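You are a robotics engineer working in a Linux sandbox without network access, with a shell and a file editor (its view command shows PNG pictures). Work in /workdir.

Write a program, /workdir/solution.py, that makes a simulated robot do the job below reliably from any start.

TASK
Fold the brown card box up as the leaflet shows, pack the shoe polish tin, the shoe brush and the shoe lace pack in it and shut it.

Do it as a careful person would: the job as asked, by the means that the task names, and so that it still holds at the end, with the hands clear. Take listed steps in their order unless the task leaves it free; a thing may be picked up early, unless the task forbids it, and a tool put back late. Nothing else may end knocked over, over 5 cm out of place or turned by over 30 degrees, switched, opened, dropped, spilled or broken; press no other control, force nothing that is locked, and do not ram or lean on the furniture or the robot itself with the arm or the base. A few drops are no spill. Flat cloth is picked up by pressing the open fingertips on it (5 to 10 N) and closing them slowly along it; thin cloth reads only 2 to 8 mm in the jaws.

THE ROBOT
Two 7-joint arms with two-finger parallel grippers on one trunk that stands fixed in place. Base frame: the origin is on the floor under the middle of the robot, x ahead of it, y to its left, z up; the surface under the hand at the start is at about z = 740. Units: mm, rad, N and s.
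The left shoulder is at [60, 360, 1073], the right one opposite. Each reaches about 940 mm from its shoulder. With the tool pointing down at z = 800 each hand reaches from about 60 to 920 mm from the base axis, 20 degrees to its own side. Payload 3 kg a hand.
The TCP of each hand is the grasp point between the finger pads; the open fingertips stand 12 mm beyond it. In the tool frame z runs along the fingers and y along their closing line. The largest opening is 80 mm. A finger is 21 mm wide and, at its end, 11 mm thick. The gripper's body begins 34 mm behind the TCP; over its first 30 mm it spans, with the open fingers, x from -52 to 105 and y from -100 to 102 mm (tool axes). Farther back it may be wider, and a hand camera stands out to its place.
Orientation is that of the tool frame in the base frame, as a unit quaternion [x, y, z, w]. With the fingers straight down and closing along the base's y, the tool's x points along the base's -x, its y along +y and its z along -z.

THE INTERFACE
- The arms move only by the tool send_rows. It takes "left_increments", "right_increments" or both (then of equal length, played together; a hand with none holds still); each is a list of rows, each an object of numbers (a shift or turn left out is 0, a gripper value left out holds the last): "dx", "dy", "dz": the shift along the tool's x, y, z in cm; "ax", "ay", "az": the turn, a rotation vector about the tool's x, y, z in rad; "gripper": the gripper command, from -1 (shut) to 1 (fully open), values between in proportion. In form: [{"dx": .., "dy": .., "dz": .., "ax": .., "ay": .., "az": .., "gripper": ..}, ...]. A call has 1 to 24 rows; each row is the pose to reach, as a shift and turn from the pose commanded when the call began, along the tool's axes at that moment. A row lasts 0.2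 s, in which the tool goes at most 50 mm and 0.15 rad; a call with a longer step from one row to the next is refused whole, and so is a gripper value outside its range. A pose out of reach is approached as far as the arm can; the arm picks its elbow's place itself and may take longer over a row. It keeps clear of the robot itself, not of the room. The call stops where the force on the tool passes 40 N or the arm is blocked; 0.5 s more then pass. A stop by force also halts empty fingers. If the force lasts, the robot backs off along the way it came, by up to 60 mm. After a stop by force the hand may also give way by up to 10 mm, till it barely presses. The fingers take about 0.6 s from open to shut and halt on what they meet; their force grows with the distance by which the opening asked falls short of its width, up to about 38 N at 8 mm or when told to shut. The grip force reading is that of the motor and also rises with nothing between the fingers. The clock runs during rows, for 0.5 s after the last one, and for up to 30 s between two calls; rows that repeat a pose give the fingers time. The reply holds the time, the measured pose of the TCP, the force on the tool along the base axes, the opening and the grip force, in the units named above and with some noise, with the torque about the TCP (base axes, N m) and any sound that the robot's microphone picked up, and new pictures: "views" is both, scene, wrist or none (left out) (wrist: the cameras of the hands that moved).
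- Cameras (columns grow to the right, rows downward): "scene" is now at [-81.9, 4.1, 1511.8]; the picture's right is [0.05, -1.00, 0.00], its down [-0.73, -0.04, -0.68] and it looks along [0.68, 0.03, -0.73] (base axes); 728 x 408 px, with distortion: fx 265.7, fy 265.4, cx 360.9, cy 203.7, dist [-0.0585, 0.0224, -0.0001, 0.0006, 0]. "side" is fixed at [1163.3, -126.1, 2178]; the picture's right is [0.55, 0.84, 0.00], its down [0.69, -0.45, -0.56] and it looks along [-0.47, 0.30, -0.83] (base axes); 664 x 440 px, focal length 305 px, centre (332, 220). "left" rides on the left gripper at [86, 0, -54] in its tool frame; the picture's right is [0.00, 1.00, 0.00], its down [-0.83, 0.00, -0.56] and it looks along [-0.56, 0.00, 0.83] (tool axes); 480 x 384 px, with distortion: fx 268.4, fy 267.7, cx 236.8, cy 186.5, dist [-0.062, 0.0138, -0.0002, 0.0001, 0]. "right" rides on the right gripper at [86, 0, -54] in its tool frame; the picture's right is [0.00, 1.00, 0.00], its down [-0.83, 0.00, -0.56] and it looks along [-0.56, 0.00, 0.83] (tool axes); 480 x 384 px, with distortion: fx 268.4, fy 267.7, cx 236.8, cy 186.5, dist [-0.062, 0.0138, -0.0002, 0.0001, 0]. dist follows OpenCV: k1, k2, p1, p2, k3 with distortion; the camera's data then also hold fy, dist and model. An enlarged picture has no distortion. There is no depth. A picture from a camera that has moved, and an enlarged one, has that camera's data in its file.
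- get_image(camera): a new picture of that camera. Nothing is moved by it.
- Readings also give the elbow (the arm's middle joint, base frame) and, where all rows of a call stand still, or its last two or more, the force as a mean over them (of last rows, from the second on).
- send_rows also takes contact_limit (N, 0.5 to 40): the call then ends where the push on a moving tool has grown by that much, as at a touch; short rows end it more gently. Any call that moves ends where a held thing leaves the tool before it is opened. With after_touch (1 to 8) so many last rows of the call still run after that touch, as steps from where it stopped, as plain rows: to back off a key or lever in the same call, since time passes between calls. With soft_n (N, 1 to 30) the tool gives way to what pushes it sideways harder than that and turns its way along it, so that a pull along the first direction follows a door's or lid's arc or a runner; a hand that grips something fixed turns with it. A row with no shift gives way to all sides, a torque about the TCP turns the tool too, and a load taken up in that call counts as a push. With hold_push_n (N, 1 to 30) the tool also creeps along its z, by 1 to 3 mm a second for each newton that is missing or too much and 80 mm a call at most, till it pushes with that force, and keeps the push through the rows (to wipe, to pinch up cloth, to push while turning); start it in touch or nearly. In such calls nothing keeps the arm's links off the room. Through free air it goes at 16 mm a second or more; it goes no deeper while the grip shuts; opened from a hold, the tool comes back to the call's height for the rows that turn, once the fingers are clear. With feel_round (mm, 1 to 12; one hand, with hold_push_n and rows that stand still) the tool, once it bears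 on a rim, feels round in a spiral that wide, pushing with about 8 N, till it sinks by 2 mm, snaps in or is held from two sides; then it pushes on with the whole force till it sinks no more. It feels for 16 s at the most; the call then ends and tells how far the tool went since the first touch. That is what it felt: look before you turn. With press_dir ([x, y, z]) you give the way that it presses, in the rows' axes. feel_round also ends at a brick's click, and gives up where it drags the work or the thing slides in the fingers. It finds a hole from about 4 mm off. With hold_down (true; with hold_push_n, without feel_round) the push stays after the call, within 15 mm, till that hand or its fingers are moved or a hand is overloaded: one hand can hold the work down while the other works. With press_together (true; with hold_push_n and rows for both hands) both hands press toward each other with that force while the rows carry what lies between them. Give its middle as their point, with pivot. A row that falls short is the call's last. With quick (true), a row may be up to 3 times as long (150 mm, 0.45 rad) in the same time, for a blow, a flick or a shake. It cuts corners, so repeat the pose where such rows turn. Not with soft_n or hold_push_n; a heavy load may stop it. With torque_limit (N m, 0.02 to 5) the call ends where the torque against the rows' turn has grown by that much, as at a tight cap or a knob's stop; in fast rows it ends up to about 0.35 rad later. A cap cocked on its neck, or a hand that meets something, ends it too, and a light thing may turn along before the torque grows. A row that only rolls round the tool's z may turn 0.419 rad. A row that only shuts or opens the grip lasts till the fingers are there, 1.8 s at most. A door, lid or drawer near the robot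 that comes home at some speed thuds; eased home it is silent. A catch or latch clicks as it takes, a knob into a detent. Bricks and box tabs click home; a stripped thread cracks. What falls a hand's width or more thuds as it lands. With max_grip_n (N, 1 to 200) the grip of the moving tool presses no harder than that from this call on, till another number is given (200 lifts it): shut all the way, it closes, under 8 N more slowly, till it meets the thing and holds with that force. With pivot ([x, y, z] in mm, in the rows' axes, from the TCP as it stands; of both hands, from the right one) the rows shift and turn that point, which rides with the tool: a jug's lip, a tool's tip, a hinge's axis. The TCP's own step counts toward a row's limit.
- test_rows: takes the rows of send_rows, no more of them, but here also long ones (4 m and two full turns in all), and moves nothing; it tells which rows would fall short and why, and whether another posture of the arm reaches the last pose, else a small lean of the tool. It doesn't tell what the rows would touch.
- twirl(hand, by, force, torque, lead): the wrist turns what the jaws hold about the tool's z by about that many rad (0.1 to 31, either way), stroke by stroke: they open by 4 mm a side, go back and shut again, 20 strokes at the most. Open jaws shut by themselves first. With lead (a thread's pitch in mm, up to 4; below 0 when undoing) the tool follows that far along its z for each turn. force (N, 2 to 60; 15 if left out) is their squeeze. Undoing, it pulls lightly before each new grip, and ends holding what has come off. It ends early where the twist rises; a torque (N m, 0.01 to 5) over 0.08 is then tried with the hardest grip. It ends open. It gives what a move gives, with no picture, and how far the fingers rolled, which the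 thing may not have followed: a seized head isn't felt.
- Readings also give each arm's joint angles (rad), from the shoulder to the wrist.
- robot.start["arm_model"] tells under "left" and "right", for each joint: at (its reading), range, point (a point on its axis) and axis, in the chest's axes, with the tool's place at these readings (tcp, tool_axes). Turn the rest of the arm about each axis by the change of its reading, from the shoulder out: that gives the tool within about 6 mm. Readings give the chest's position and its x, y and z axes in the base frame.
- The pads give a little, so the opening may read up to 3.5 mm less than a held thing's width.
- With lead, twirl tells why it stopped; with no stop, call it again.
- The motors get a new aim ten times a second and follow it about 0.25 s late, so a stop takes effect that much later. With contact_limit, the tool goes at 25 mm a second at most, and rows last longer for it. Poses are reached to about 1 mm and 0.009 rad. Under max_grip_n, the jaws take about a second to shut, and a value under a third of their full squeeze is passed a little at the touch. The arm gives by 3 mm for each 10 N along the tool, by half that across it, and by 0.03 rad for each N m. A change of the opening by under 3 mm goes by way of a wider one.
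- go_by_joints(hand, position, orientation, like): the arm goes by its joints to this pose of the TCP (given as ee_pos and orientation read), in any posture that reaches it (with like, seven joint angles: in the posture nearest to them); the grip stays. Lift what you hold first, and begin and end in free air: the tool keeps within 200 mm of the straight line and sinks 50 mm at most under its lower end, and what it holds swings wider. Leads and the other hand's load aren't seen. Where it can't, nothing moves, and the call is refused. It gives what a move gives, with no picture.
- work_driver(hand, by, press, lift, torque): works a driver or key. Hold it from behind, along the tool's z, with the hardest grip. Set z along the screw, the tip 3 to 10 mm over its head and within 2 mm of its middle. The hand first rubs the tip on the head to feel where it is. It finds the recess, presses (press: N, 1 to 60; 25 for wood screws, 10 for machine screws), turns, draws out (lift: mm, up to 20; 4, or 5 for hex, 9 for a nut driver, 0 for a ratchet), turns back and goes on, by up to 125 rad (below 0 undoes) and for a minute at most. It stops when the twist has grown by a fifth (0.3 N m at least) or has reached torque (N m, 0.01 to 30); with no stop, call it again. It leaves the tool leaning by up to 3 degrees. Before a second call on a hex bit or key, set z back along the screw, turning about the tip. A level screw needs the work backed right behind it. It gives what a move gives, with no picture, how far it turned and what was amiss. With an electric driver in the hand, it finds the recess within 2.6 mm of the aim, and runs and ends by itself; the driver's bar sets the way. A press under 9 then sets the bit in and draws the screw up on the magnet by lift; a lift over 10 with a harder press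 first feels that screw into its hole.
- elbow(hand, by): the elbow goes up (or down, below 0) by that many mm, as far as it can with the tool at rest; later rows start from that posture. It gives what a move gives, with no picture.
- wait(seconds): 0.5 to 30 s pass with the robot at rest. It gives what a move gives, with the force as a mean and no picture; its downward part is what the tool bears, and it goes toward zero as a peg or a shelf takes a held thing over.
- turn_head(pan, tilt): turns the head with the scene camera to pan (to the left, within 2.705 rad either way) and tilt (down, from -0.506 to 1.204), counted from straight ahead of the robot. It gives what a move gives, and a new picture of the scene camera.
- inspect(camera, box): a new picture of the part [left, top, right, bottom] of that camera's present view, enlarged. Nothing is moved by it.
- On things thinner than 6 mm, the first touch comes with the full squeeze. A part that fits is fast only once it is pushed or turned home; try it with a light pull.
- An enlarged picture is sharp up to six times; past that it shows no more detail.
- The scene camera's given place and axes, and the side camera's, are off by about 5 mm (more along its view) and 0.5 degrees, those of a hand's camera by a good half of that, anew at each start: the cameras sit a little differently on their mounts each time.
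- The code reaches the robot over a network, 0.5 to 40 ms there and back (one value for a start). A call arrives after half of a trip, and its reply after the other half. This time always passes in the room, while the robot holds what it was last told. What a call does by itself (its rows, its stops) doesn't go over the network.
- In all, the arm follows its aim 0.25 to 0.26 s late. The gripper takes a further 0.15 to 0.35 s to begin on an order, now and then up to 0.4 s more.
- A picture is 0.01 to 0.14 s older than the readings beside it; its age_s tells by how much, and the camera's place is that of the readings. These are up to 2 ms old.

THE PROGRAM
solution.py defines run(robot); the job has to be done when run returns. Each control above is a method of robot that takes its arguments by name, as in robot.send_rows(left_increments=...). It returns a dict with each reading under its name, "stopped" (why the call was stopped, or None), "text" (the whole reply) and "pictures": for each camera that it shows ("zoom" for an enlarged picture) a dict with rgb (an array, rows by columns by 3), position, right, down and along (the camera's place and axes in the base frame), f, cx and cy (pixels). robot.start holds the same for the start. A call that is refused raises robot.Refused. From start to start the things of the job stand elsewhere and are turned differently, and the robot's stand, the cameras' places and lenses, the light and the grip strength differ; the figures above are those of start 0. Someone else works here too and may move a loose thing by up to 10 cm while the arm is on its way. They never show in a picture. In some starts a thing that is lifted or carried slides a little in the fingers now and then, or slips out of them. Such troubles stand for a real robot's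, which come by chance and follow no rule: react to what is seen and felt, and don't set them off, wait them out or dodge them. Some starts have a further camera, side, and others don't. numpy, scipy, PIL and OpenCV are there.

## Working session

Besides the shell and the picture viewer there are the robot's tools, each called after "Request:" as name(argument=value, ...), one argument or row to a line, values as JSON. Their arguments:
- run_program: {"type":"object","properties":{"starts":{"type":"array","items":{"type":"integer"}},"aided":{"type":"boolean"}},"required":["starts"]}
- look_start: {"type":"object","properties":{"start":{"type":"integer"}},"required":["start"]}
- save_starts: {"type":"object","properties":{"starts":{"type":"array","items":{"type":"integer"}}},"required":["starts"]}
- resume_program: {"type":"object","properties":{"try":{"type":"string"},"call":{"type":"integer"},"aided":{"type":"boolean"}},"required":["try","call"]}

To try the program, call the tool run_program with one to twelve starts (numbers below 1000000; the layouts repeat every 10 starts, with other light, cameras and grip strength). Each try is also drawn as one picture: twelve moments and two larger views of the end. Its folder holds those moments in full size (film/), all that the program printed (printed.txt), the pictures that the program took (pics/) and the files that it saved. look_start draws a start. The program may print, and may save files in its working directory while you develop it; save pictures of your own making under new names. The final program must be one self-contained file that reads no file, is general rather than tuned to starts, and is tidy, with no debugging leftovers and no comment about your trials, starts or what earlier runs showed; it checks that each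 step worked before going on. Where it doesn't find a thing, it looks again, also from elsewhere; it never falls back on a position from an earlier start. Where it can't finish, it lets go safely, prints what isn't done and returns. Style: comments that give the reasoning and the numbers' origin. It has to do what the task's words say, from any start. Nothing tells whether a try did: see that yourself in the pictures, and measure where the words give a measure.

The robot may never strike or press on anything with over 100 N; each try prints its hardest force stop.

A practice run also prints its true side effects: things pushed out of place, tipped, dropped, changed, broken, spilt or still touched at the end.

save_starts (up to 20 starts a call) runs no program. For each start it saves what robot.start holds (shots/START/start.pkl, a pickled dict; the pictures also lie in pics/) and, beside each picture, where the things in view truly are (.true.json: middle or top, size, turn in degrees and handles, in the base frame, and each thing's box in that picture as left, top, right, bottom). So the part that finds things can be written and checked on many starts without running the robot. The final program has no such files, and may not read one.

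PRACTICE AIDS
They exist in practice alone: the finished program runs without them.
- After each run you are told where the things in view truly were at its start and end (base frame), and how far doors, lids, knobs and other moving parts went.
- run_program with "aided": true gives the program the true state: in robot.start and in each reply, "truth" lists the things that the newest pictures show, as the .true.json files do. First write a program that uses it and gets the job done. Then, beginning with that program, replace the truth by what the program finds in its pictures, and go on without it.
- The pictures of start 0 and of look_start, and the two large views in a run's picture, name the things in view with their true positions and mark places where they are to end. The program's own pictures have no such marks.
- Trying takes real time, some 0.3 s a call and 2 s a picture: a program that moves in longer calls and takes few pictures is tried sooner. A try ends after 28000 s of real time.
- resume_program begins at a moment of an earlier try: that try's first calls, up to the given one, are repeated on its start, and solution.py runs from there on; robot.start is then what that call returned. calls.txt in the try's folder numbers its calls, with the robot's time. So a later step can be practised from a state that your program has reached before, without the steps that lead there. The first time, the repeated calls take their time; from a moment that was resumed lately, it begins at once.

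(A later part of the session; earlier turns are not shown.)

Request:
run_program(
  starts=[0,1,2,3,4],
  aided=true,
)

```text
start 0: the program ran to its end; ended at 506 s after 204 calls; force stops 1, the hardest at 54 N; side effects: none; picture: runs/046_start0/film.png
truly, at the start (base frame, mm): brown card box middle [659.0, 35.0, 741.0], turned -127.0 degrees; shoe polish tin middle [605.0, 292.0, 749.0], turned -121.0 degrees; brown card box inside top [662.0, 33.0, 742.0], turned -127.0 degrees; shoe brush middle [641.0, -268.0, 751.0], turned -54.0 degrees; shoe lace pack middle [736.0, -251.0, 749.0], turned -92.0 degrees; brown card box left front ear middle [660.0, 158.0, 741.0], turned to -0.0 degrees (shut 90.0, open 0.0); brown card box front wall middle [600.0, 80.0, 741.0], turned to 0.0 degrees (shut 90.0, open 0.0); brown card box left outer wall middle [723.0, 121.0, 741.0], turned to -0.0 degrees (shut 90.0, open 0.0); brown card box left wall top middle [740.0, 144.0, 741.0], turned to -0.0 degrees (shut 90.0, open 0.0); brown card box left inner wall middle [757.0, 166.0, 741.0], turned to -0.0 degrees (shut 90.0, open 0.0); brown card box right front ear middle [541.0, -1.0, 741.0], turned to -0.0 degrees (shut 90.0, open 0.0); brown card box right inner wall middle [561.0, -95.0, 741.0], turned to -0.0 degrees (shut 90.0, open 0.0); brown card box right wall top middle [578.0, -73.0, 741.0], turned to -0.0 degrees (shut 90.0, open 0.0); brown card box left back ear middle [777.0, 71.0, 741.0], turned to 0.0 degrees (shut 90.0, open 0.0); brown card box right outer wall middle [595.0, -50.0, 741.0], turned to -0.0 degrees (shut 90.0, open 0.0); brown card box back wall middle [719.0, -10.0, 741.0], turned to -0.0 degrees (shut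 90.0, open 0.0)
truly, at the end (base frame, mm): brown card box middle [597.0, 18.0, 741.0], turned -89.0 degrees; shoe polish tin middle [605.0, 292.0, 749.0], turned -121.0 degrees; brown card box inside top [601.0, 18.0, 742.0], turned -89.0 degrees; shoe brush middle [598.0, 44.0, 753.0], turned -179.0 degrees; shoe lace pack middle [595.0, -19.0, 751.0], turned -178.0 degrees; brown card box right inner wall middle [600.0, -86.0, 794.0], turned to 70.6 degrees (shut 90.0, open 0.0); brown card box right front ear middle [568.0, -62.0, 768.0], turned to 88.5 degrees (shut 90.0, open 0.0); brown card box right wall top middle [600.0, -105.0, 775.0], turned to 31.8 degrees (shut 90.0, open 0.0); brown card box right back ear middle [642.0, -70.0, 770.0], turned to 59.2 degrees (shut 90.0, open 0.0); brown card box right lid wing middle [689.0, -71.0, 833.0], turned to 1.2 degrees (shut 90.0, open 0.0); brown card box right outer wall middle [600.0, -84.0, 757.0], turned to 38.2 degrees (shut 90.0, open 0.0); brown card box front wall middle [545.0, 16.0, 766.0], turned to 81.3 degrees (shut 90.0, open 0.0); brown card box lid middle [687.0, 20.0, 832.0], turned to -0.3 degrees (shut 90.0, open 0.0); brown card box left inner wall middle [595.0, 111.0, 795.0], turned to 71.3 degrees (shut 90.0, open 0.0); brown card box back wall middle [656.0, 19.0, 765.0], turned to 65.8 degrees (shut 90.0, open 0.0); brown card box left wall top middle [594.0, 134.0, 782.0], turned to 35.3 degrees (shut 90.0, open 0.0)
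truly, parts that move: brown card box left front ear turns from 90 (shut) to 0 (open) degrees: -0 at the start, -3.1 to 153.2 on the way, 86.8 at the end; brown card box front wall turns from 90 (shut) to 0 (open) degrees: 0 at the start, 0 to 139 on the way, 81.3 at the end; brown card box left outer wall turns from 90 (shut) to 0 (open) degrees: -0 at the start, -2.9 to 91.2 on the way, 47.8 at the end; brown card box left wall top turns from 90 (shut) to 0 (open) degrees: -0 at the start, -0.2 to 67 on the way, 35.3 at the end; brown card box left inner wall turns from 90 (shut) to 0 (open) degrees: -0 at the start, -0 to 120.3 on the way, 71.3 at the end; brown card box right front ear turns from 90 (shut) to 0 (open) degrees: -0 at the start, -3.1 to 158.9 on the way, 88.5 at the end; brown card box right inner wall turns from 90 (shut) to 0 (open) degrees: -0 at the start, -0 to 119.9 on the way, 70.6 at the end; brown card box right wall top turns from 90 (shut) to 0 (open) degrees: -0 at the start, -0.4 to 67.7 on the way, 31.8 at the end
FAIL 204 stopped in row 5 (left hand): the force on the tool passed its limit at 54 N (the readings are from after the stop) (hand on the other arm); the commanded pose is now the measured one

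start 1: the program ran to its end; ended at 407 s after 175 calls; force stops 1, the hardest at 56 N; side effects: none; picture: runs/046_start1/film.png
truly, at the start (base frame, mm): brown card box middle [640.0, 74.0, 741.0], turned -71.0 degrees; shoe polish tin middle [625.0, 293.0, 749.0], turned -71.0 degrees; brown card box inside top [644.0, 75.0, 742.0], turned -71.0 degrees; shoe brush middle [624.0, -272.0, 751.0], turned -96.0 degrees; shoe lace pack middle [733.0, -318.0, 749.0], turned -86.0 degrees; brown card box left front ear middle [540.0, 145.0, 741.0], turned to -0.0 degrees (shut 90.0, open 0.0); brown card box left wall top middle [597.0, 202.0, 741.0], turned to -0.0 degrees (shut 90.0, open 0.0); brown card box left outer wall middle [606.0, 175.0, 741.0], turned to -0.0 degrees (shut 90.0, open 0.0); brown card box left inner wall middle [588.0, 228.0, 741.0], turned to -0.0 degrees (shut 90.0, open 0.0); brown card box front wall middle [570.0, 50.0, 741.0], turned to 0.0 degrees (shut 90.0, open 0.0); brown card box left back ear middle [678.0, 191.0, 741.0], turned to 0.0 degrees (shut 90.0, open 0.0); brown card box back wall middle [711.0, 97.0, 741.0], turned to -0.0 degrees (shut 90.0, open 0.0); brown card box right inner wall middle [692.0, -81.0, 741.0], turned to -0.0 degrees (shut 90.0, open 0.0); brown card box right front ear middle [603.0, -44.0, 741.0], turned to -0.0 degrees (shut 90.0, open 0.0); brown card box right wall top middle [684.0, -55.0, 741.0], turned to -0.0 degrees (shut 90.0, open 0.0); brown card box left lid wing middle [753.0, 208.0, 741.0], turned to 0.0 degrees (shut 90.0, open 0.0)
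truly, at the end (base frame, mm): brown card box middle [591.0, -22.0, 741.0], turned -89.0 degrees; shoe polish tin middle [625.0, 293.0, 749.0], turned -71.0 degrees; brown card box inside top [595.0, -21.0, 742.0], turned -89.0 degrees; shoe brush middle [591.0, 11.0, 753.0], turned -178.0 degrees; shoe lace pack middle [590.0, -52.0, 751.0], turned -179.0 degrees; brown card box right wall top middle [593.0, -100.0, 793.0], turned to 88.5 degrees (shut 90.0, open 0.0); brown card box right lid wing middle [653.0, -112.0, 841.0], turned to 1.3 degrees (shut 90.0, open 0.0); brown card box lid middle [651.0, -20.0, 840.0], turned to -0.2 degrees (shut 90.0, open 0.0); brown card box right inner wall middle [593.0, -97.0, 768.0], turned to 90.7 degrees (shut 90.0, open 0.0); brown card box right outer wall middle [593.0, -103.0, 767.0], turned to 89.4 degrees (shut 90.0, open 0.0); brown card box right front ear middle [564.0, -101.0, 767.0], turned to 89.4 degrees (shut 90.0, open 0.0); brown card box tuck flap middle [659.0, -20.0, 909.0], turned to -0.0 degrees (shut 90.0, open 0.0); brown card box right back ear middle [624.0, -99.0, 767.0], turned to 89.3 degrees (shut 90.0, open 0.0); brown card box front wall middle [541.0, -23.0, 767.0], turned to 85.8 degrees (shut 90.0, open 0.0); brown card box back wall middle [643.0, -20.0, 767.0], turned to 83.6 degrees (shut 90.0, open 0.0); brown card box left lid wing middle [649.0, 71.0, 841.0], turned to -1.2 degrees (shut 90.0, open 0.0)
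truly, parts that move: brown card box left front ear turns from 90 (shut) to 0 (open) degrees: -0 at the start, -2.8 to 153.6 on the way, 89.4 at the end; brown card box left wall top turns from 90 (shut) to 0 (open) degrees: -0 at the start, -0.5 to 92.6 on the way, 91.1 at the end; brown card box left outer wall turns from 90 (shut) to 0 (open) degrees: -0 at the start, -2.5 to 90.6 on the way, 89.4 at the end; brown card box left inner wall turns from 90 (shut) to 0 (open) degrees: -0 at the start, -0 to 106.9 on the way, 88.1 at the end; brown card box front wall turns from 90 (shut) to 0 (open) degrees: 0 at the start, 0 to 138.8 on the way, 85.8 at the end; brown card box left back ear turns from 90 (shut) to 0 (open) degrees: 0 at the start, -5.6 to 148 on the way, 89.3 at the end; brown card box back wall turns from 90 (shut) to 0 (open) degrees: -0 at the start, -0 to 83.6 on the way, 83.6 at the end; brown card box right inner wall turns from 90 (shut) to 0 (open) degrees: -0 at the start, -0 to 108 on the way, 90.7 at the end
FAIL 175 stopped in row 5 (left hand): the force on the tool passed its limit at 56 N (the readings are from after the stop) (hand on the other arm); the commanded pose is now the measured one

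start 2: the program ran to its end; ended at 431 s after 182 calls; force stops 1, the hardest at 54 N; side effects: none; picture: runs/046_start2/film.png
truly, at the start (base frame, mm): brown card box middle [638.0, 65.0, 741.0], turned -61.0 degrees; shoe polish tin middle [667.0, 319.0, 749.0], turned -68.0 degrees; brown card box inside top [642.0, 67.0, 742.0], turned -61.0 degrees; shoe brush middle [610.0, -318.0, 751.0], turned -91.0 degrees; shoe lace pack middle [732.0, -312.0, 749.0], turned -77.0 degrees; brown card box left inner wall middle [558.0, 207.0, 741.0], turned to -0.0 degrees (shut 90.0, open 0.0); brown card box left wall top middle [572.0, 183.0, 741.0], turned to -0.0 degrees (shut 90.0, open 0.0); brown card box left back ear middle [653.0, 187.0, 741.0], turned to 0.0 degrees (shut 90.0, open 0.0); brown card box left outer wall middle [586.0, 158.0, 741.0], turned to -0.0 degrees (shut 90.0, open 0.0); brown card box left lid wing middle [723.0, 218.0, 741.0], turned to 0.0 degrees (shut 90.0, open 0.0); brown card box left front ear middle [526.0, 116.0, 741.0], turned to -0.0 degrees (shut 90.0, open 0.0); brown card box back wall middle [703.0, 102.0, 741.0], turned to -0.0 degrees (shut 90.0, open 0.0); brown card box lid middle [767.0, 138.0, 741.0], turned to -0.0 degrees (shut 90.0, open 0.0); brown card box front wall middle [574.0, 29.0, 741.0], turned to 0.0 degrees (shut 90.0, open 0.0); brown card box tuck flap middle [828.0, 172.0, 741.0], turned to -0.0 degrees (shut 90.0, open 0.0); brown card box right front ear middle [623.0, -57.0, 741.0], turned to -0.0 degrees (shut 90.0, open 0.0)
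truly, at the end (base frame, mm): brown card box middle [598.0, -5.0, 741.0], turned -91.0 degrees; shoe polish tin middle [667.0, 319.0, 749.0], turned -68.0 degrees; brown card box inside top [602.0, -5.0, 742.0], turned -91.0 degrees; shoe brush middle [597.0, 27.0, 753.0], turned 180.0 degrees; shoe lace pack middle [593.0, -36.0, 751.0], turned 180.0 degrees; brown card box right wall top middle [597.0, -84.0, 793.0], turned to 87.2 degrees (shut 90.0, open 0.0); brown card box right lid wing middle [656.0, -97.0, 841.0], turned to 1.3 degrees (shut 90.0, open 0.0); brown card box lid middle [657.0, -6.0, 840.0], turned to 0.3 degrees (shut 90.0, open 0.0); brown card box right inner wall middle [597.0, -81.0, 768.0], turned to 92.0 degrees (shut 90.0, open 0.0); brown card box right outer wall middle [597.0, -86.0, 767.0], turned to 89.4 degrees (shut 90.0, open 0.0); brown card box right front ear middle [568.0, -84.0, 767.0], turned to 89.4 degrees (shut 90.0, open 0.0); brown card box tuck flap middle [665.0, -6.0, 910.0], turned to -0.0 degrees (shut 90.0, open 0.0); brown card box right back ear middle [628.0, -84.0, 767.0], turned to 89.3 degrees (shut 90.0, open 0.0); brown card box front wall middle [548.0, -5.0, 767.0], turned to 86.1 degrees (shut 90.0, open 0.0); brown card box back wall middle [650.0, -6.0, 767.0], turned to 83.6 degrees (shut 90.0, open 0.0); brown card box left lid wing middle [659.0, 86.0, 841.0], turned to -1.2 degrees (shut 90.0, open 0.0)
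truly, parts that move: brown card box left inner wall turns from 90 (shut) to 0 (open) degrees: -0 at the start, -0 to 106.8 on the way, 88.3 at the end; brown card box left wall top turns from 90 (shut) to 0 (open) degrees: -0 at the start, -0.4 to 92.8 on the way, 90.9 at the end; brown card box left back ear turns from 90 (shut) to 0 (open) degrees: 0 at the start, -5.6 to 142.1 on the way, 89.3 at the end; brown card box left outer wall turns from 90 (shut) to 0 (open) degrees: -0 at the start, -2.2 to 90.6 on the way, 89.4 at the end; brown card box left lid wing turns from 90 (shut) to 0 (open) degrees: 0 at the start, -1.3 to 0.2 on the way, -1.2 at the end; brown card box left front ear turns from 90 (shut) to 0 (open) degrees: -0 at the start, -3.6 to 160.4 on the way, 89.4 at the end; brown card box back wall turns from 90 (shut) to 0 (open) degrees: -0 at the start, -0 to 83.6 on the way, 83.6 at the end; brown card box lid turns from 90 (shut) to 0 (open) degrees: -0 at the start, -0.1 to 7.6 on the way, 0.3 at the end
FAIL 182 stopped in row 5 (left hand): the force on the tool passed its limit at 54 N (the readings are from after the stop) (hand on the other arm); the commanded pose is now the measured one

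start 3: the program ran to its end; ended at 462 s after 192 calls; force stops 1, the hardest at 53 N; side effects: none; picture: runs/046_start3/film.png
truly, at the start (base frame, mm): brown card box middle [647.0, 76.0, 741.0], turned -110.0 degrees; shoe polish tin middle [619.0, 326.0, 749.0], turned -111.0 degrees; brown card box inside top [651.0, 75.0, 742.0], turned -110.0 degrees; shoe brush middle [657.0, -292.0, 751.0], turned -103.0 degrees; shoe lace pack middle [726.0, -321.0, 749.0], turned -86.0 degrees; brown card box front wall middle [577.0, 101.0, 741.0], turned to 0.0 degrees (shut 90.0, open 0.0); brown card box left front ear middle [612.0, 194.0, 741.0], turned to -0.0 degrees (shut 90.0, open 0.0); brown card box right inner wall middle [592.0, -77.0, 741.0], turned to -0.0 degrees (shut 90.0, open 0.0); brown card box right wall top middle [602.0, -51.0, 741.0], turned to -0.0 degrees (shut 90.0, open 0.0); brown card box right front ear middle [545.0, 7.0, 741.0], turned to -0.0 degrees (shut 90.0, open 0.0); brown card box left outer wall middle [683.0, 177.0, 741.0], turned to -0.0 degrees (shut 90.0, open 0.0); brown card box right outer wall middle [611.0, -25.0, 741.0], turned to -0.0 degrees (shut 90.0, open 0.0); brown card box left wall top middle [692.0, 204.0, 741.0], turned to -0.0 degrees (shut 90.0, open 0.0); brown card box left inner wall middle [701.0, 230.0, 741.0], turned to -0.0 degrees (shut 90.0, open 0.0); brown card box right back ear middle [682.0, -42.0, 741.0], turned to 0.0 degrees (shut 90.0, open 0.0); brown card box back wall middle [717.0, 51.0, 741.0], turned to -0.0 degrees (shut 90.0, open 0.0)
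truly, at the end (base frame, mm): brown card box middle [597.0, -12.0, 741.0], turned -91.0 degrees; shoe polish tin middle [619.0, 326.0, 749.0], turned -111.0 degrees; brown card box inside top [601.0, -12.0, 742.0], turned -91.0 degrees; shoe brush middle [594.0, 23.0, 753.0], turned -179.0 degrees; shoe lace pack middle [593.0, -42.0, 751.0], turned 179.0 degrees; brown card box right inner wall middle [595.0, -108.0, 792.0], turned to 68.8 degrees (shut 90.0, open 0.0); brown card box right lid wing middle [656.0, -105.0, 841.0], turned to 1.2 degrees (shut 90.0, open 0.0); brown card box lid middle [658.0, -13.0, 840.0], turned to -0.4 degrees (shut 90.0, open 0.0); brown card box right front ear middle [566.0, -90.0, 767.0], turned to 89.2 degrees (shut 90.0, open 0.0); brown card box right wall top middle [595.0, -131.0, 779.0], turned to 42.1 degrees (shut 90.0, open 0.0); brown card box right back ear middle [627.0, -95.0, 768.0], turned to 78.9 degrees (shut 90.0, open 0.0); brown card box tuck flap middle [667.0, -13.0, 909.0], turned to -0.0 degrees (shut 90.0, open 0.0); brown card box right outer wall middle [595.0, -112.0, 759.0], turned to 43.0 degrees (shut 90.0, open 0.0); brown card box front wall middle [547.0, -10.0, 767.0], turned to 85.8 degrees (shut 90.0, open 0.0); brown card box back wall middle [649.0, -13.0, 767.0], turned to 83.0 degrees (shut 90.0, open 0.0); brown card box left lid wing middle [661.0, 79.0, 841.0], turned to -1.2 degrees (shut 90.0, open 0.0)
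truly, parts that move: brown card box front wall turns from 90 (shut) to 0 (open) degrees: 0 at the start, 0 to 139.6 on the way, 85.8 at the end; brown card box left front ear turns from 90 (shut) to 0 (open) degrees: -0 at the start, -4.1 to 160.4 on the way, 89.4 at the end; brown card box right inner wall turns from 90 (shut) to 0 (open) degrees: -0 at the start, -0 to 122.1 on the way, 68.8 at the end; brown card box right wall top turns from 90 (shut) to 0 (open) degrees: -0 at the start, -0.2 to 73.8 on the way, 42.1 at the end; brown card box right front ear turns from 90 (shut) to 0 (open) degrees: -0 at the start, -4.1 to 164.1 on the way, 89.2 at the end; brown card box left outer wall turns from 90 (shut) to 0 (open) degrees: -0 at the start, -2.8 to 90.8 on the way, 89.4 at the end; brown card box right outer wall turns from 90 (shut) to 0 (open) degrees: -0 at the start, -2 to 91.1 on the way, 43 at the end; brown card box left wall top turns from 90 (shut) to 0 (open) degrees: -0 at the start, -0.3 to 88.4 on the way, 87.1 at the end
FAIL 192 stopped in row 5 (left hand): the force on the tool passed its limit at 53 N (the readings are from after the stop) (hand on the other arm); the commanded pose is now the measured one

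start 4: the program ran to its end; ended at 418 s after 182 calls; force stops 1, the hardest at 53 N; side effects: none; picture: runs/046_start4/film.png
truly, at the start (base frame, mm): brown card box middle [645.0, 62.0, 741.0], turned -66.0 degrees; shoe polish tin middle [640.0, 306.0, 749.0], turned -111.0 degrees; brown card box inside top [649.0, 63.0, 742.0], turned -66.0 degrees; shoe brush middle [627.0, -278.0, 751.0], turned -88.0 degrees; shoe lace pack middle [725.0, -288.0, 749.0], turned -90.0 degrees; brown card box left inner wall middle [580.0, 211.0, 741.0], turned to -0.0 degrees (shut 90.0, open 0.0); brown card box left wall top middle [591.0, 186.0, 741.0], turned to -0.0 degrees (shut 90.0, open 0.0); brown card box left front ear middle [538.0, 123.0, 741.0], turned to -0.0 degrees (shut 90.0, open 0.0); brown card box left outer wall middle [602.0, 160.0, 741.0], turned to -0.0 degrees (shut 90.0, open 0.0); brown card box right front ear middle [618.0, -58.0, 741.0], turned to -0.0 degrees (shut 90.0, open 0.0); brown card box left back ear middle [672.0, 182.0, 741.0], turned to 0.0 degrees (shut 90.0, open 0.0); brown card box right inner wall middle [710.0, -88.0, 741.0], turned to -0.0 degrees (shut 90.0, open 0.0); brown card box right wall top middle [699.0, -62.0, 741.0], turned to -0.0 degrees (shut 90.0, open 0.0); brown card box front wall middle [577.0, 32.0, 741.0], turned to 0.0 degrees (shut 90.0, open 0.0); brown card box right outer wall middle [688.0, -36.0, 741.0], turned to -0.0 degrees (shut 90.0, open 0.0); brown card box left lid wing middle [745.0, 205.0, 741.0], turned to 0.0 degrees (shut 90.0, open 0.0)
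truly, at the end (base frame, mm): brown card box middle [595.0, -1.0, 741.0], turned -91.0 degrees; shoe polish tin middle [640.0, 306.0, 749.0], turned -111.0 degrees; brown card box inside top [599.0, -1.0, 742.0], turned -91.0 degrees; shoe brush middle [595.0, 29.0, 755.0], turned 179.0 degrees; shoe lace pack middle [592.0, -32.0, 751.0], turned 179.0 degrees; brown card box right wall top middle [594.0, -80.0, 793.0], turned to 88.0 degrees (shut 90.0, open 0.0); brown card box right lid wing middle [653.0, -93.0, 841.0], turned to 1.5 degrees (shut 90.0, open 0.0); brown card box lid middle [655.0, -2.0, 840.0], turned to 0.3 degrees (shut 90.0, open 0.0); brown card box right inner wall middle [594.0, -77.0, 768.0], turned to 91.2 degrees (shut 90.0, open 0.0); brown card box right outer wall middle [594.0, -82.0, 767.0], turned to 89.4 degrees (shut 90.0, open 0.0); brown card box right front ear middle [565.0, -79.0, 767.0], turned to 89.4 degrees (shut 90.0, open 0.0); brown card box right back ear middle [625.0, -80.0, 767.0], turned to 89.3 degrees (shut 90.0, open 0.0); brown card box tuck flap middle [662.0, -2.0, 910.0], turned to -0.0 degrees (shut 90.0, open 0.0); brown card box front wall middle [545.0, 0.0, 767.0], turned to 86.0 degrees (shut 90.0, open 0.0); brown card box back wall middle [647.0, -2.0, 767.0], turned to 83.5 degrees (shut 90.0, open 0.0); brown card box left lid wing middle [656.0, 90.0, 841.0], turned to -1.2 degrees (shut 90.0, open 0.0)
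truly, parts that move: brown card box left inner wall turns from 90 (shut) to 0 (open) degrees: -0 at the start, -0 to 107.3 on the way, 88.4 at the end; brown card box left wall top turns from 90 (shut) to 0 (open) degrees: -0 at the start, -0.4 to 91.9 on the way, 90.8 at the end; brown card box left front ear turns from 90 (shut) to 0 (open) degrees: -0 at the start, -2.9 to 161.9 on the way, 89.4 at the end; brown card box left outer wall turns from 90 (shut) to 0 (open) degrees: -0 at the start, -2.2 to 90.6 on the way, 89.4 at the end; brown card box right front ear turns from 90 (shut) to 0 (open) degrees: -0 at the start, -2.9 to 154 on the way, 89.4 at the end; brown card box left back ear turns from 90 (shut) to 0 (open) degrees: 0 at the start, -6.2 to 141.1 on the way, 89.3 at the end; brown card box right inner wall turns from 90 (shut) to 0 (open) degrees: -0 at the start, -0 to 108.3 on the way, 91.2 at the end; brown card box right wall top turns from 90 (shut) to 0 (open) degrees: -0 at the start, -0.3 to 88 on the way, 88 at the end
FAIL 182 stopped in row 5 (left hand): the force on the tool passed its limit at 53 N (the readings are from after the stop) (hand on the other arm); the commanded pose is now the measured one
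```

```bash
cd /workdir; cat > dev/lg.py <<'E'
"""usage: lg.py RUN FROM TO [keys,...] : one line per call"""
import pickle,sys,glob,numpy as np
from scipy.spatial.transform import Rotation as Rot
np.set_printoptions(precision=0,suppress=True,linewidth=200)
SHORT={'left':'L','right':'R','front':'f','back':'b','wall':'W','outer':'o','inner':'i','ear':'E','top':'t','lid':'Lid','wing':'w','tuck':'tuck','flap':''}
def load(run):
    f=open(glob.glob('/workdir/runs/%s*/log.pkl'%run)[0],'rb'); L=[]
    while 1:
        try: L.append(pickle.load(f))
        except EOFError: return L
def angles(r): return {''.join(SHORT[w] for w in t['name'].split()[3:]):t['now'] for t in r.get('truth',[]) if 'now' in t}
def boxof(r):
    for t in r.get('truth',[]):
        if t['name']=='brown card box': return np.array([*t['centre'][:2],740]),t['yaw']+90,t['tilt']
if __name__=='__main__':
    L=load(sys.argv[1]); lo,hi=int(sys.argv[2]),int(sys.argv[3]); keys=sys.argv[4].split(',') if len(sys.argv)>4 else []
    b=(np.array([584,0,740]),0,0)
    for n,name,c,kw,r in L:
        nb=boxof(r); b=nb or b
        if not lo<=n<=hi: continue
        R=Rot.from_euler('z',b[1],degrees=True); s='%d %s'%(n,c[0])
        for h in('left','right'):
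            if h+'_increments' in kw or 'both' in keys:
                tip=np.array(r[h+'_ee_pos'])+12*Rot.from_quat(r[h+'_orientation']).as_matrix()[:,2]; F=np.array(r[h+'_contact_force'])
                s+=' %s%s'%(h[0].upper(),','.join('%.0f'%x for x in R.inv().apply(tip-b[0])))+(' F'+','.join('%.0f'%x for x in F) if np.abs(F).max()>1.5 else '')+' g%.0f'%r[h+'_finger_gap']
        A=angles(r); s+=' |'+(' box%.0f,%.0f y%.0f%s'%(*b[0][:2],b[1],' t%.0f'%b[2] if b[2]>1 else '') if nb else '')+''.join(' %s=%.0f'%(k,A[k]) for k in keys if k in A)
        if 'things' in keys: s+=''.join(' %s%s/%.0f'%(t['name'][5:8],R.inv().apply(np.array(t['centre'])-b[0]),t['yaw']-b[1]) for t in r.get('truth',[]) if t['name'].startswith('shoe'))
        print(s+(' STOP' if r['stopped'] else '')+(' '+str(r['heard']) if r.get('heard') else ''))
E
for s in 0 3 4; do echo == $s; grep -v "^  File\|^    \|Traceback" runs/046_start$s/dev.txt | sed "s/'fold_and_pack:[0-9]*'//; s/\[\('[a-z]*:[0-9]*', \)\]//" | cut -c1-230 | tail -n +3 | head -22; done; python3 dev/lg.py 046_start4 176 182
```

```text
== 0
[16] t39  0.1s box [586.8  20.7] y-0.8 q0.98 err [-0.2  0.7] 0.1
[57] t136  1.6s box [591.5  17.6] y0.5 q0.98 err [0.5 0.6] -0.3 fW=79(?) bW=84(?) Lid=-6(1)
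[77] t188  2.9s box [595.8  18.7] y1.4 q0.98 err [-0.2  0.7] -0.0 fW=71(?) bW=77(?) Lid=-6(?) RfE=87(90) RbE=44(43)
[97] t240  2.0s box [596.8  19.5] y1.2 q0.98 err [-0.2  0.5] -0.0 fW=71(?) bW=73(?) Lid=-6(?) LfE=88(87) LbE=83(82) RfE=87(90) RbE=44(43)
[136] t336  3.3s box [597.9  19. ] y1.5 q0.68 err [ 0.9 -0. ] 0.5 fW=86(86) bW=67(65) Lid=-3(?) LfE=88(87) LbE=83(82) RfE=89(89) RbE=89(?) RoW=48(?) RWt=90(35) RiW=109(71)
[177] t443  6.6s box [598.   11.2] y1.5 q0.60 err [ 1.  -6.8] 0.3 fW=86(?) bW=58(?) Lid=30(?) LfE=89(87) LbE=89(82) LoW=40(51) LWt=90(35) LiW=132(71) RfE=89(89) RbE=89(?) RoW=48(38) RWt=90(35) RiW=109(70)
[177] spot lace pack r [ 737.3 -252.2   88. ] [ 132.2 -267. ] true ([736.0, -251.0, 749.0], -92.0)
[180] spot lace pack r [ 736.3 -247.5   87. ] [ 131.3 -262.4] true ([736.0, -251.0, 749.0], -92.0)
   NOTE 186 ['put_in:8', 'pack:12'] stopped in row 5 (right hand): the force on the tool changed by as much as was asked; the commanded pose now lies on the row's line, as far along as the tool got []
[189] spot lace pack r [598.2 -19.4   1. ] [ -0.5 -30.6] true ([595.0, -19.0, 751.0], -178.0)
[189] spot brush r None None true ([641.0, -268.0, 751.0], -54.0)
[190] spot brush r [ 641.1 -268.6  126. ] [  35.7 -280.9] true ([641.0, -268.0, 751.0], -54.0)
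[193] spot brush r [ 639.6 -266.6  126. ] [  34.2 -278.8] true ([641.0, -268.0, 751.0], -54.0)
   NOTE 199 ['put_in:8', 'pack:12'] stopped in row 5 (right hand): the force on the tool changed by as much as was asked; the commanded pose now lies on the row's line, as far along as the tool got []
[202] spot brush r None None true ([598.0, 44.0, 753.0], -179.0)
[203] spot brush r [598.9  46.2   4. ] [ 1.9 34.9] true ([598.0, 44.0, 753.0], -179.0)
[203] spot tin r None None true ([605.0, 292.0, 749.0], -121.0)
[203] spot tin l [606. 293.   0.] [ 15.6 281.5] true ([605.0, 292.0, 749.0], -121.0)
   NOTE 204 ['make_room:2', 'pack:8'] stopped in row 5 (left hand): the force on the tool passed its limit at 54 N (the readings are from after the stop) (hand on the other arm); the commanded pose is now the measured one ['right 
<run_path>.Failure: stopped in row 5 (left hand): the force on the tool passed its limit at 54 N (the readings are from after the stop) (hand on the other arm); the commanded pose is now the measured one
== 3
[51] t123  1.5s box [583.4  -4.4] y0.9 q0.98 err [ 0.4 -0.4] -0.1 fW=80(?) bW=84(?) Lid=-6(1)
[71] t172  2.2s box [588.8  -4.1] y2.6 q0.96 err [-0.2 -0.1] -0.3 fW=72(?) bW=78(?) Lid=-6(?) RfE=91(92) RbE=79(77)
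[91] t223  2.7s box [592.8  -4.1] y1.5 q0.96 err [-0.2 -0.1] -0.2 fW=71(?) bW=73(?) Lid=-6(?) LfE=92(90) LbE=80(79) RfE=91(92) RbE=79(77)
[130] t321  2.4s box [593.   -3.6] y1.5 q0.76 err [-0.   0.4] 0.5 fW=86(86) bW=83(82) Lid=23(-0) LfE=92(90) LbE=80(79) RfE=89(89) RbE=89(?) RoW=51(?) RWt=90(?) RiW=130(?)
   NOTE 160 ['roll_in:26', ] None ['heard: click']
[165] t402  7.0s box [592.7  -8.1] y1.6 q0.68 err [-0.3 -0.1] -0.3 fW=86(?) bW=81(?) Lid=13(?) LfE=89(89) LbE=89(?) LoW=90(89) LWt=90(87) LiW=96(92) RfE=89(89) RbE=89(79) RoW=51(42) RWt=90(?) RiW=130(69)
[165] spot lace pack r [ 726.8 -322.9   93. ] [ 125.4 -318.4] true ([726.0, -321.0, 749.0], -86.0)
[168] spot lace pack r [ 725.7 -317.4   93. ] [ 124.6 -312.8] true ([726.0, -321.0, 749.0], -86.0)
   NOTE 174 ['put_in:8', 'pack:12'] stopped in row 5 (right hand): the force on the tool changed by as much as was asked; the commanded pose now lies on the row's line, as far along as the tool got []
[177] spot lace pack r [596.1 -41.7 179. ] [  2.5 -33.7] true ([593.0, -42.0, 751.0], 179.0)
[177] spot brush r None None true ([657.0, -292.0, 751.0], -103.0)
[178] spot brush r [ 656.2 -292.6   78. ] [  55.7 -286.1] true ([657.0, -292.0, 751.0], -103.0)
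[181] spot brush r [ 657.2 -290.3   76. ] [  56.7 -283.9] true ([657.0, -292.0, 751.0], -103.0)
[190] spot brush r None None true ([594.0, 23.0, 753.0], -179.0)
[191] spot brush r [598.7  25.2   5. ] [ 7.  33.1] true ([594.0, 23.0, 753.0], -179.0)
[191] spot tin r None None true ([619.0, 326.0, 749.0], -111.0)
[191] spot tin l [620. 326.   0.] [ 36.5 333.2] true ([619.0, 326.0, 749.0], -111.0)
   NOTE 192 ['make_room:2', 'pack:8'] stopped in row 5 (left hand): the force on the tool passed its limit at 53 N (the readings are from after the stop) (hand on the other arm); the commanded pose is now the measured one ['right 
<run_path>.Failure: stopped in row 5 (left hand): the force on the tool passed its limit at 53 N (the readings are from after the stop) (hand on the other arm); the commanded pose is now the measured one
== 4
[51] t126  1.9s box [589.3  -0.1] y0.4 q0.98 err [ 0.3 -0.1] -0.4 fW=79(?) bW=84(?) Lid=-7(1)
[71] t180  3.2s box [589.7  -0.1] y0.6 q0.98 err [-0.3 -0.1] -0.3 fW=71(?) bW=72(?) Lid=-7(?) RfE=84(87) RbE=85(83)
[91] t233  2.1s box [594.9  -0.1] y-0.8 q0.97 err [-0.1 -0.1] 0.0 fW=71(?) bW=71(?) Lid=-7(?) LfE=93(91) LbE=80(79) RfE=84(87) RbE=85(83)
   NOTE 116 ['roll_in:26', ] None ['heard: click']
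[119] t291  1.1s box [595.3  -0.1] y-0.9 q0.90 err [ 0.3 -0.1] 0.1 fW=86(86) bW=86(83) Lid=-12(0) LfE=93(91) LbE=80(79) RfE=89(89) RbE=89(?) RoW=90(?) RWt=90(?) RiW=76(?)
   NOTE 143 ['roll_in:21', ] None ['heard: click']
[148] t349  2.8s box [595.8  -1.4] y-0.9 q0.88 err [ 0.8 -0.4] 0.1 fW=86(?) bW=85(?) Lid=-11(?) LfE=89(89) LbE=89(?) LoW=90(89) LWt=90(91) LiW=96(88) RfE=89(89) RbE=89(?) RoW=90(89) RWt=90(88) RiW=76(91)
[148] spot lace pack r [ 726.5 -290.1   90. ] [ 135.5 -286.6] true ([725.0, -288.0, 749.0], -90.0)
[151] spot lace pack r [ 724.8 -285.    91. ] [ 133.7 -281.4] true ([725.0, -288.0, 749.0], -90.0)
[160] spot lace pack r [596.1 -32.4 178. ] [  0.8 -31.1] true ([592.0, -32.0, 751.0], 179.0)
[160] spot brush r None None true ([627.0, -278.0, 751.0], -88.0)
[161] spot brush r [ 626.9 -278.    94. ] [  35.7 -276.1] true ([627.0, -278.0, 751.0], -88.0)
[164] spot brush r [ 627.2 -275.9   92. ] [  35.9 -273.9] true ([627.0, -278.0, 751.0], -88.0)
   NOTE 168 ['put_in:5', 'pack:12'] stopped in row 14 (right hand): the held thing left the tool; the commanded pose is now the measured one []
[169] spot brush r [ 585.7 -223.5   38. ] [  -6.5 -222.2] true ([586.0, -229.0, 753.0], -143.0)
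[172] spot brush r [ 586.3 -222.1   37. ] [  -5.8 -220.9] true ([586.0, -229.0, 753.0], -143.0)
   NOTE 177 ['put_in:8', 'pack:12'] stopped in row 5 (right hand): the force on the tool changed by as much as was asked; the commanded pose now lies on the row's line, as far along as the tool got []
[180] spot brush r None None true ([595.0, 29.0, 755.0], 179.0)
[181] spot brush r [602.   41.5 179. ] [ 5.5 43. ] true ([595.0, 29.0, 755.0], 179.0)
[181] spot tin r None None true ([640.0, 306.0, 749.0], -111.0)
[181] spot tin l [641. 306.   0.] [ 40.2 308.1] true ([640.0, 306.0, 749.0], -111.0)
   NOTE 182 ['make_room:2', 'pack:8'] stopped in row 5 (left hand): the force on the tool passed its limit at 53 N (the readings are from after the stop) (hand on the other arm); the commanded pose is now the measured one ['right 
176 put_in:5 R-3,29,39 g22 | box595,-1 y-1
177 put_in:8 R-2,29,16 g22 | box595,-1 y-1 STOP
178 put_in:9 R-2,29,16 g34 | box595,-1 y-1
179 put_in:10 R-2,31,75 g34 | box595,-1 y-1
180 put_in:11 R-2,32,100 g80 | box595,-1 y-1
181 find:6 L-45,124,169 g0 R-44,-125,169 g0 | box595,-1 y-1
182 make_room:2 R-12,-51,109 F1,2,-3 g0 | box595,-1 y-1 STOP
```

```bash
cd /workdir; python3 dev/lg.py 046_start0 57 77 bW,fW,RbE,RfE,Lid; echo; python3 dev/lg.py 046_start3 51 71 bW,fW,RbE,RfE,Lid;  echo; python3 dev/lg.py 046_start4 51 71 bW,fW,RbE,RfE,Lid
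```

```text
57 look:3 L-47,129,170 g0 R-52,-118,171 g0 | box591,17 y1 RfE=-1 Lid=1
58 fold_ears:6 L1,171,60 g64 R26,-171,71 g80 | box591,17 y1 RbE=-1
59 fold_ears:8 L2,171,21 g64 R28,-145,32 g80 | box591,17 y1 RbE=-1 RfE=-1
60 press:3 L2,171,8 g64 | box591,17 y1 RbE=-1 RfE=-1
61 press:5 L2,172,3 F-6,-1,15 g64 | box592,17 y1 RbE=-1 RfE=-1
62 fold_ears:10 R27,-120,11 g80 | box592,17 y1 RbE=-1 RfE=-1
63 fold_ears:12 R27,-119,11 g30 | box592,17 y1 RbE=14 RfE=-1
64 fold_ears:14 R5,-86,23 g30 | box591,17 y0 t2 RbE=85 RfE=-1
65 fold_ears:16 R-76,-150,29 g0 | box592,17 y0 RbE=43 RfE=-1
66 fold_ears:18 R-27,-96,14 g0 | box593,18 y1 fW=84 RbE=43 RfE=74
67 fold_ears:20 R17,-154,45 g0 | box593,18 y1 RbE=43 RfE=36
68 fold_ears:21 R17,-132,16 g0 | box593,18 y1 RbE=43 RfE=36
69 fold_ears:23 R17,-56,15 g0 | box596,18 y2 bW=76 fW=80 RbE=43 RfE=36
70 fold_ears:24 | box596,18 y1 bW=76 fW=80 RbE=43 RfE=36
71 fold_ears:26 R1,-111,18 g0 | box596,18 y1 RbE=43 RfE=36
72 fold_ears:27 R-38,-148,16 g0 | box596,18 y1 RbE=43 RfE=36
73 fold_ears:29 R-29,-56,15 g0 | box596,18 y1 bW=76 fW=72 RbE=43 RfE=159
74 fold_ears:30 | box596,18 y1 bW=76 fW=72 RbE=43 RfE=159
75 fold_ears:32 R-15,-112,15 g0 | box596,18 y1 RbE=43 RfE=90
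76 fold_ears:33 L-3,171,60 g64 R-15,-169,69 g0 | box596,18 y1 RbE=43 RfE=90
77 look:3 L-47,126,169 g0 R-48,-124,171 g0 | box596,18 y1 RbE=43 RfE=90

51 look:3 L-45,128,170 g0 R-49,-122,170 g0 | box583,-4 y1 RfE=-1 Lid=1
52 fold_ears:6 L1,171,60 g65 R28,-171,70 g80 | box583,-4 y1 RbE=-1
53 fold_ears:8 L1,172,19 g65 R28,-145,32 g80 | box583,-4 y1 RbE=-1 RfE=-1
54 press:3 L1,172,7 g65 | box583,-4 y1 RbE=-1 RfE=-1
55 press:5 L0,172,3 F-4,2,18 g65 | box584,-4 y1 RbE=-1 RfE=-1
56 fold_ears:10 R27,-121,13 g80 | box584,-4 y1 RbE=-1 RfE=-1
57 fold_ears:12 R27,-121,11 g30 | box584,-4 y1 RbE=14 RfE=-1
58 fold_ears:14 R4,-86,23 g30 | box583,-4 y1 t2 RbE=86 RfE=-1
59 fold_ears:16 R-77,-149,31 g0 | box584,-5 y1 RbE=43 RfE=-1
60 fold_ears:18 R-26,-95,15 g0 | box584,-5 y1 fW=83 RbE=43 RfE=74
61 fold_ears:20 R19,-154,44 g0 | box584,-5 y1 RbE=43 RfE=36
62 fold_ears:21 R18,-132,15 g0 | box585,-4 y1 RbE=44 RfE=36
63 fold_ears:23 R13,-56,15 F-2,1,2 g0 | box591,-4 y3 bW=71 fW=81 RbE=138 RfE=36
64 fold_ears:24 | box591,-4 y3 bW=71 fW=81 RbE=138 RfE=36
65 fold_ears:26 R-5,-112,18 g0 | box590,-4 y3 RbE=77 RfE=36
66 fold_ears:27 R-44,-147,16 g0 | box590,-4 y3 RbE=77 RfE=36
67 fold_ears:29 R-33,-55,15 g0 | box590,-4 y3 bW=76 fW=72 RbE=77 RfE=164
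68 fold_ears:30 | box590,-4 y3 bW=76 fW=72 RbE=77 RfE=164
69 fold_ears:32 R-21,-111,15 g0 | box590,-4 y3 fW=72 RbE=77 RfE=93
70 fold_ears:33 L1,173,59 g64 R-23,-169,69 g0 | box589,-4 y3 RbE=77 RfE=92
71 look:3 L-46,126,170 g0 R-55,-123,170 g0 | box589,-4 y3 RbE=77 RfE=92

51 look:3 L-46,128,170 g0 R-52,-123,170 g0 | box589,0 y1 RfE=-1 Lid=1
52 fold_ears:6 L2,172,60 g64 R27,-170,70 g80 | box589,0 y1 RbE=-1
53 fold_ears:8 L2,172,20 g64 R26,-145,33 g80 | box589,0 y1 RbE=-1 RfE=-1
54 press:3 L2,171,8 g64 | box589,0 y1 RbE=-1 RfE=-1
55 press:5 L2,171,3 F-6,2,16 g64 | box589,0 y1 RbE=-1 RfE=-1
56 fold_ears:10 R27,-120,12 g80 | box589,0 y1 RbE=-1 RfE=-1
57 fold_ears:12 R27,-120,12 g31 | box589,0 y1 RbE=14 RfE=-1
58 fold_ears:14 R4,-86,23 g30 | box589,0 y0 t2 RbE=86 RfE=-1
59 fold_ears:16 R-78,-149,31 g0 | box589,0 y1 RbE=43 RfE=-1
60 fold_ears:18 R-27,-95,14 g0 | box590,0 y1 fW=83 RbE=43 RfE=74
61 fold_ears:20 R18,-155,46 g0 | box590,0 y1 RbE=43 RfE=36
62 fold_ears:21 R18,-133,16 g0 | box590,0 y1 RbE=43 RfE=36
63 fold_ears:23 R21,-56,15 g0 | box590,0 y1 bW=72 fW=81 RbE=148 RfE=36
64 fold_ears:24 | box590,0 y1 bW=72 fW=81 RbE=148 RfE=36
65 fold_ears:26 R4,-112,18 g0 | box590,0 y1 RbE=83 RfE=36
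66 fold_ears:27 R-34,-148,15 g0 | box590,0 y1 RbE=83 RfE=36
67 fold_ears:29 R-26,-56,15 g0 | box590,0 y1 bW=71 fW=72 RbE=83 RfE=154
68 fold_ears:30 | box590,0 y1 bW=71 fW=72 RbE=83 RfE=154
69 fold_ears:32 R-12,-112,15 g0 | box590,0 y1 RbE=83 RfE=87
70 fold_ears:33 L1,172,60 g64 R-12,-170,70 g0 | box590,0 y1 RbE=83 RfE=87
71 look:3 L-46,125,170 g0 R-47,-124,171 g0 | box590,0 y1 RbE=83 RfE=87
```

```bash
cd /workdir; python3 dev/lg.py 046_start3 92 118 bW,fW,RbE,RfE,RoW,RWt,RiW; echo; python3 dev/lg.py 046_start4 92 118 bW,fW,RbE,RfE,RoW,RWt,RiW | cut -d'|' -f2; for s in 1 2; do grep "look:4" runs/046_start$s/dev.txt | sed -n 2,3p | cut -c40-200; done
```

```text
92 raise_side:11 L-71,54,87 g36 R55,-160,77 g80 | box593,-4 y2 fW=72 RbE=77 RfE=92 RoW=0 RWt=-0 RiW=0
93 raise_side:13 L-57,52,35 g36 R54,-90,77 g80 | box593,-4 y2 fW=72 RbE=77 RfE=92 RoW=0 RWt=-0
94 raise_side:14 L-57,52,35 g2 | box593,-4 y2 fW=76 RbE=77 RfE=92 RoW=0 RWt=-0
95 raise_side:16 L-55,52,36 g2 R41,-91,82 g80 | box593,-4 y2 fW=80 RbE=77 RfE=92 RoW=0 RWt=-0
96 raise_side:17 R-25,-210,59 g0 | box593,-4 y2 bW=82 fW=80 RoW=0 RWt=-0 RiW=0
97 raise_side:24 R-24,-210,12 g0 | box593,-4 y2 bW=82 fW=80 RoW=0 RWt=-0 RiW=0
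98 raise_side:26 L-55,56,39 g2 | box593,-4 y1 t8 bW=82 fW=80 RoW=0 RWt=-0 RiW=0
99 raise_side:27 R-21,-172,13 g0 | box593,-4 y1 t8 fW=80 RbE=77 RfE=92 RoW=5 RWt=2 RiW=2
100 raise_side:28 L-55,52,36 F-0,0,2 g2 R-21,-173,16 g0 | box593,-4 y1 bW=81 fW=80 RbE=77 RfE=92 RoW=14 RWt=8 RiW=8
101 raise_side:30 R-22,-87,23 g0 | box593,-4 y1 fW=80 RbE=89 RfE=92 RoW=89 RWt=1 RiW=1
102 raise_side:32 L-51,52,36 g2 | box593,-4 y2 fW=86 RbE=89 RfE=92 RoW=90 RWt=1 RiW=1
103 raise_side:33 | box593,-4 y2 fW=86 RbE=89 RfE=92 RoW=89 RWt=1 RiW=1
104 raise_side:35 R-21,-191,45 g0 | box593,-4 y1 bW=77 fW=86 RfE=92 RoW=45 RWt=0 RiW=1
105 roll_in:6 R-5,-210,54 g34 | box593,-4 y1 bW=77 fW=86 RfE=92 RoW=45 RWt=0 RiW=1
106 roll_in:8 R-7,-109,77 g34 | box593,-4 y1 fW=86 RbE=87 RfE=92 RoW=84 RWt=9 RiW=5
107 roll_in:10 R-8,-73,61 F1,-2,1 g34 | box593,-4 y2 fW=86 RbE=95 RfE=101 RoW=91 RWt=48 RiW=13
108 roll_in:12 R-9,-67,50 g34 | box593,-4 y2 bW=75 fW=86 RbE=98 RfE=101 RoW=91 RWt=66 RiW=20
109 roll_in:14 R-7,-66,26 g34 | box593,-5 y1 bW=76 fW=86 RbE=89 RfE=92 RoW=88 RWt=62 RiW=77
110 roll_in:15 R-7,-69,26 g34 | box593,-5 y1 bW=76 fW=86 RbE=89 RfE=92 RoW=88 RWt=62 RiW=79
111 roll_in:16 R-7,-70,26 g23 | box593,-4 y1 bW=76 fW=86 RbE=94 RfE=92 RoW=90 RWt=58 RiW=92
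112 roll_in:18 R-7,-73,13 F1,2,2 g22 | box593,-5 y1 bW=76 fW=86 RbE=90 RfE=92 RoW=90 RWt=54 RiW=108
113 roll_in:19 R-7,-76,13 F0,4,-1 g23 | box593,-6 y1 bW=76 fW=86 RbE=89 RfE=90 RoW=90 RWt=54 RiW=112
114 roll_in:20 R-7,-78,13 F1,-2,-0 g7 | box593,-4 y1 bW=76 fW=87 RbE=90 RfE=90 RoW=90 RWt=56 RiW=122
115 roll_in:21 R-7,-77,10 F-4,-15,26 g10 | box594,0 y2 bW=77 fW=86 RbE=90 RfE=90 RoW=90 RWt=55 RiW=119
116 roll_in:26 R-7,-76,9 F-3,-14,25 g10 | box594,0 y2 bW=78 fW=86 RbE=91 RfE=90 RoW=90 RWt=57 RiW=118
117 roll_in:26 R-6,-77,9 F-4,-14,26 g9 | box594,1 y2 bW=79 fW=86 RbE=91 RfE=90 RoW=90 RWt=60 RiW=116
118 roll_in:26 R-7,-77,8 F-1,-14,27 g8 | box595,1 y2 bW=80 fW=86 RbE=91 RfE=90 RoW=90 RWt=63 RiW=114

 box595,0 y-1 fW=72 RbE=83 RfE=87 RoW=-0 RWt=-0 RiW=0
 box595,0 y-1 fW=72 RbE=83 RfE=87 RoW=-0 RWt=-0
 box595,0 y-1 fW=76 RbE=83 RfE=87 RoW=0 RWt=-0
 box595,0 y-1 fW=80 RbE=83 RfE=87 RoW=0 RWt=-0
 box595,0 y-1 bW=82 fW=80 RoW=0 RWt=-0 RiW=0
 box595,0 y-1 bW=82 fW=80 RoW=0 RWt=-0 RiW=0
 box596,1 y-1 t8 bW=82 fW=80 RoW=0 RWt=-0 RiW=0
 box596,1 y-1 t8 fW=80 RbE=83 RfE=87 RoW=5 RWt=2 RiW=2
 box595,1 y-1 bW=82 fW=80 RbE=83 RfE=87 RoW=14 RWt=8 RiW=8
 box595,1 y-1 fW=80 RbE=89 RfE=89 RoW=88 RWt=-0 RiW=1
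 box595,0 y-1 fW=86 RbE=89 RfE=89 RoW=89 RWt=-0 RiW=1
 box595,0 y-1 fW=86 RbE=89 RfE=89 RoW=89 RWt=-0 RiW=1
 box595,0 y-1 bW=80 fW=86 RfE=87 RoW=46 RWt=-0 RiW=1
 box595,0 y-1 bW=80 fW=86 RoW=46 RWt=-0 RiW=1
 box595,0 y-1 fW=86 RbE=88 RfE=89 RoW=84 RWt=11 RiW=5
 box595,0 y-1 fW=86 RbE=92 RfE=96 RoW=91 RWt=49 RiW=12
 box595,0 y-1 bW=80 fW=86 RbE=93 RfE=92 RoW=91 RWt=70 RiW=18
 box595,-1 y-1 bW=80 fW=86 RbE=92 RfE=89 RoW=89 RWt=78 RiW=60
 box595,-1 y-1 bW=80 fW=86 RbE=89 RfE=89 RoW=88 RWt=78 RiW=62
 box594,0 y-1 bW=80 fW=86 RbE=94 RfE=90 RoW=90 RWt=76 RiW=77
 box595,-1 y-1 bW=81 fW=86 RbE=89 RfE=89 RoW=89 RWt=76 RiW=86
 box595,-1 y-1 bW=81 fW=86 RbE=89 RfE=89 RoW=89 RWt=76 RiW=91
 box595,0 y-1 bW=81 fW=86 RbE=90 RfE=89 RoW=90 RWt=72 RiW=108
 box596,4 y0 bW=82 fW=86 RbE=90 RfE=90 RoW=90 RWt=77 RiW=103
 box596,5 y0 bW=83 fW=86 RbE=90 RfE=90 RoW=90 RWt=88 RiW=93 click
 box596,5 y0 bW=83 fW=86 RbE=91 RfE=91 RoW=91 RWt=88 RiW=91
 box595,0 y-1 bW=83 fW=86 RfE=89 RWt=88
 2.5s box [589.2 -21.3] y1.2 q0.99 err [ 0.2 -0.3] -0.0 fW=71(?) bW=72(?) Lid=-6(?) RfE=84(86) RbE=85(83)
 2.1s box [589.8 -21.4] y1.2 q0.98 err [-0.2 -0.4] 0.2 fW=71(?) bW=72(?) Lid=-6(?) LfE=88(86) LbE=84(83) RfE=84(86) RbE=85(83)
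 2.3s box [592.4  -7.5] y0.6 q0.98 err [-0.6 -0.5] -0.2 fW=71(?) bW=78(?) RfE=89(92) RbE=79(77)
 2.6s box [596.7  -7.2] y-0.4 q0.97 err [-0.3 -0.2] -0.3 fW=71(?) bW=69(?) LfE=92(91) LbE=81(80) RfE=89(92) RbE=79(77)
```

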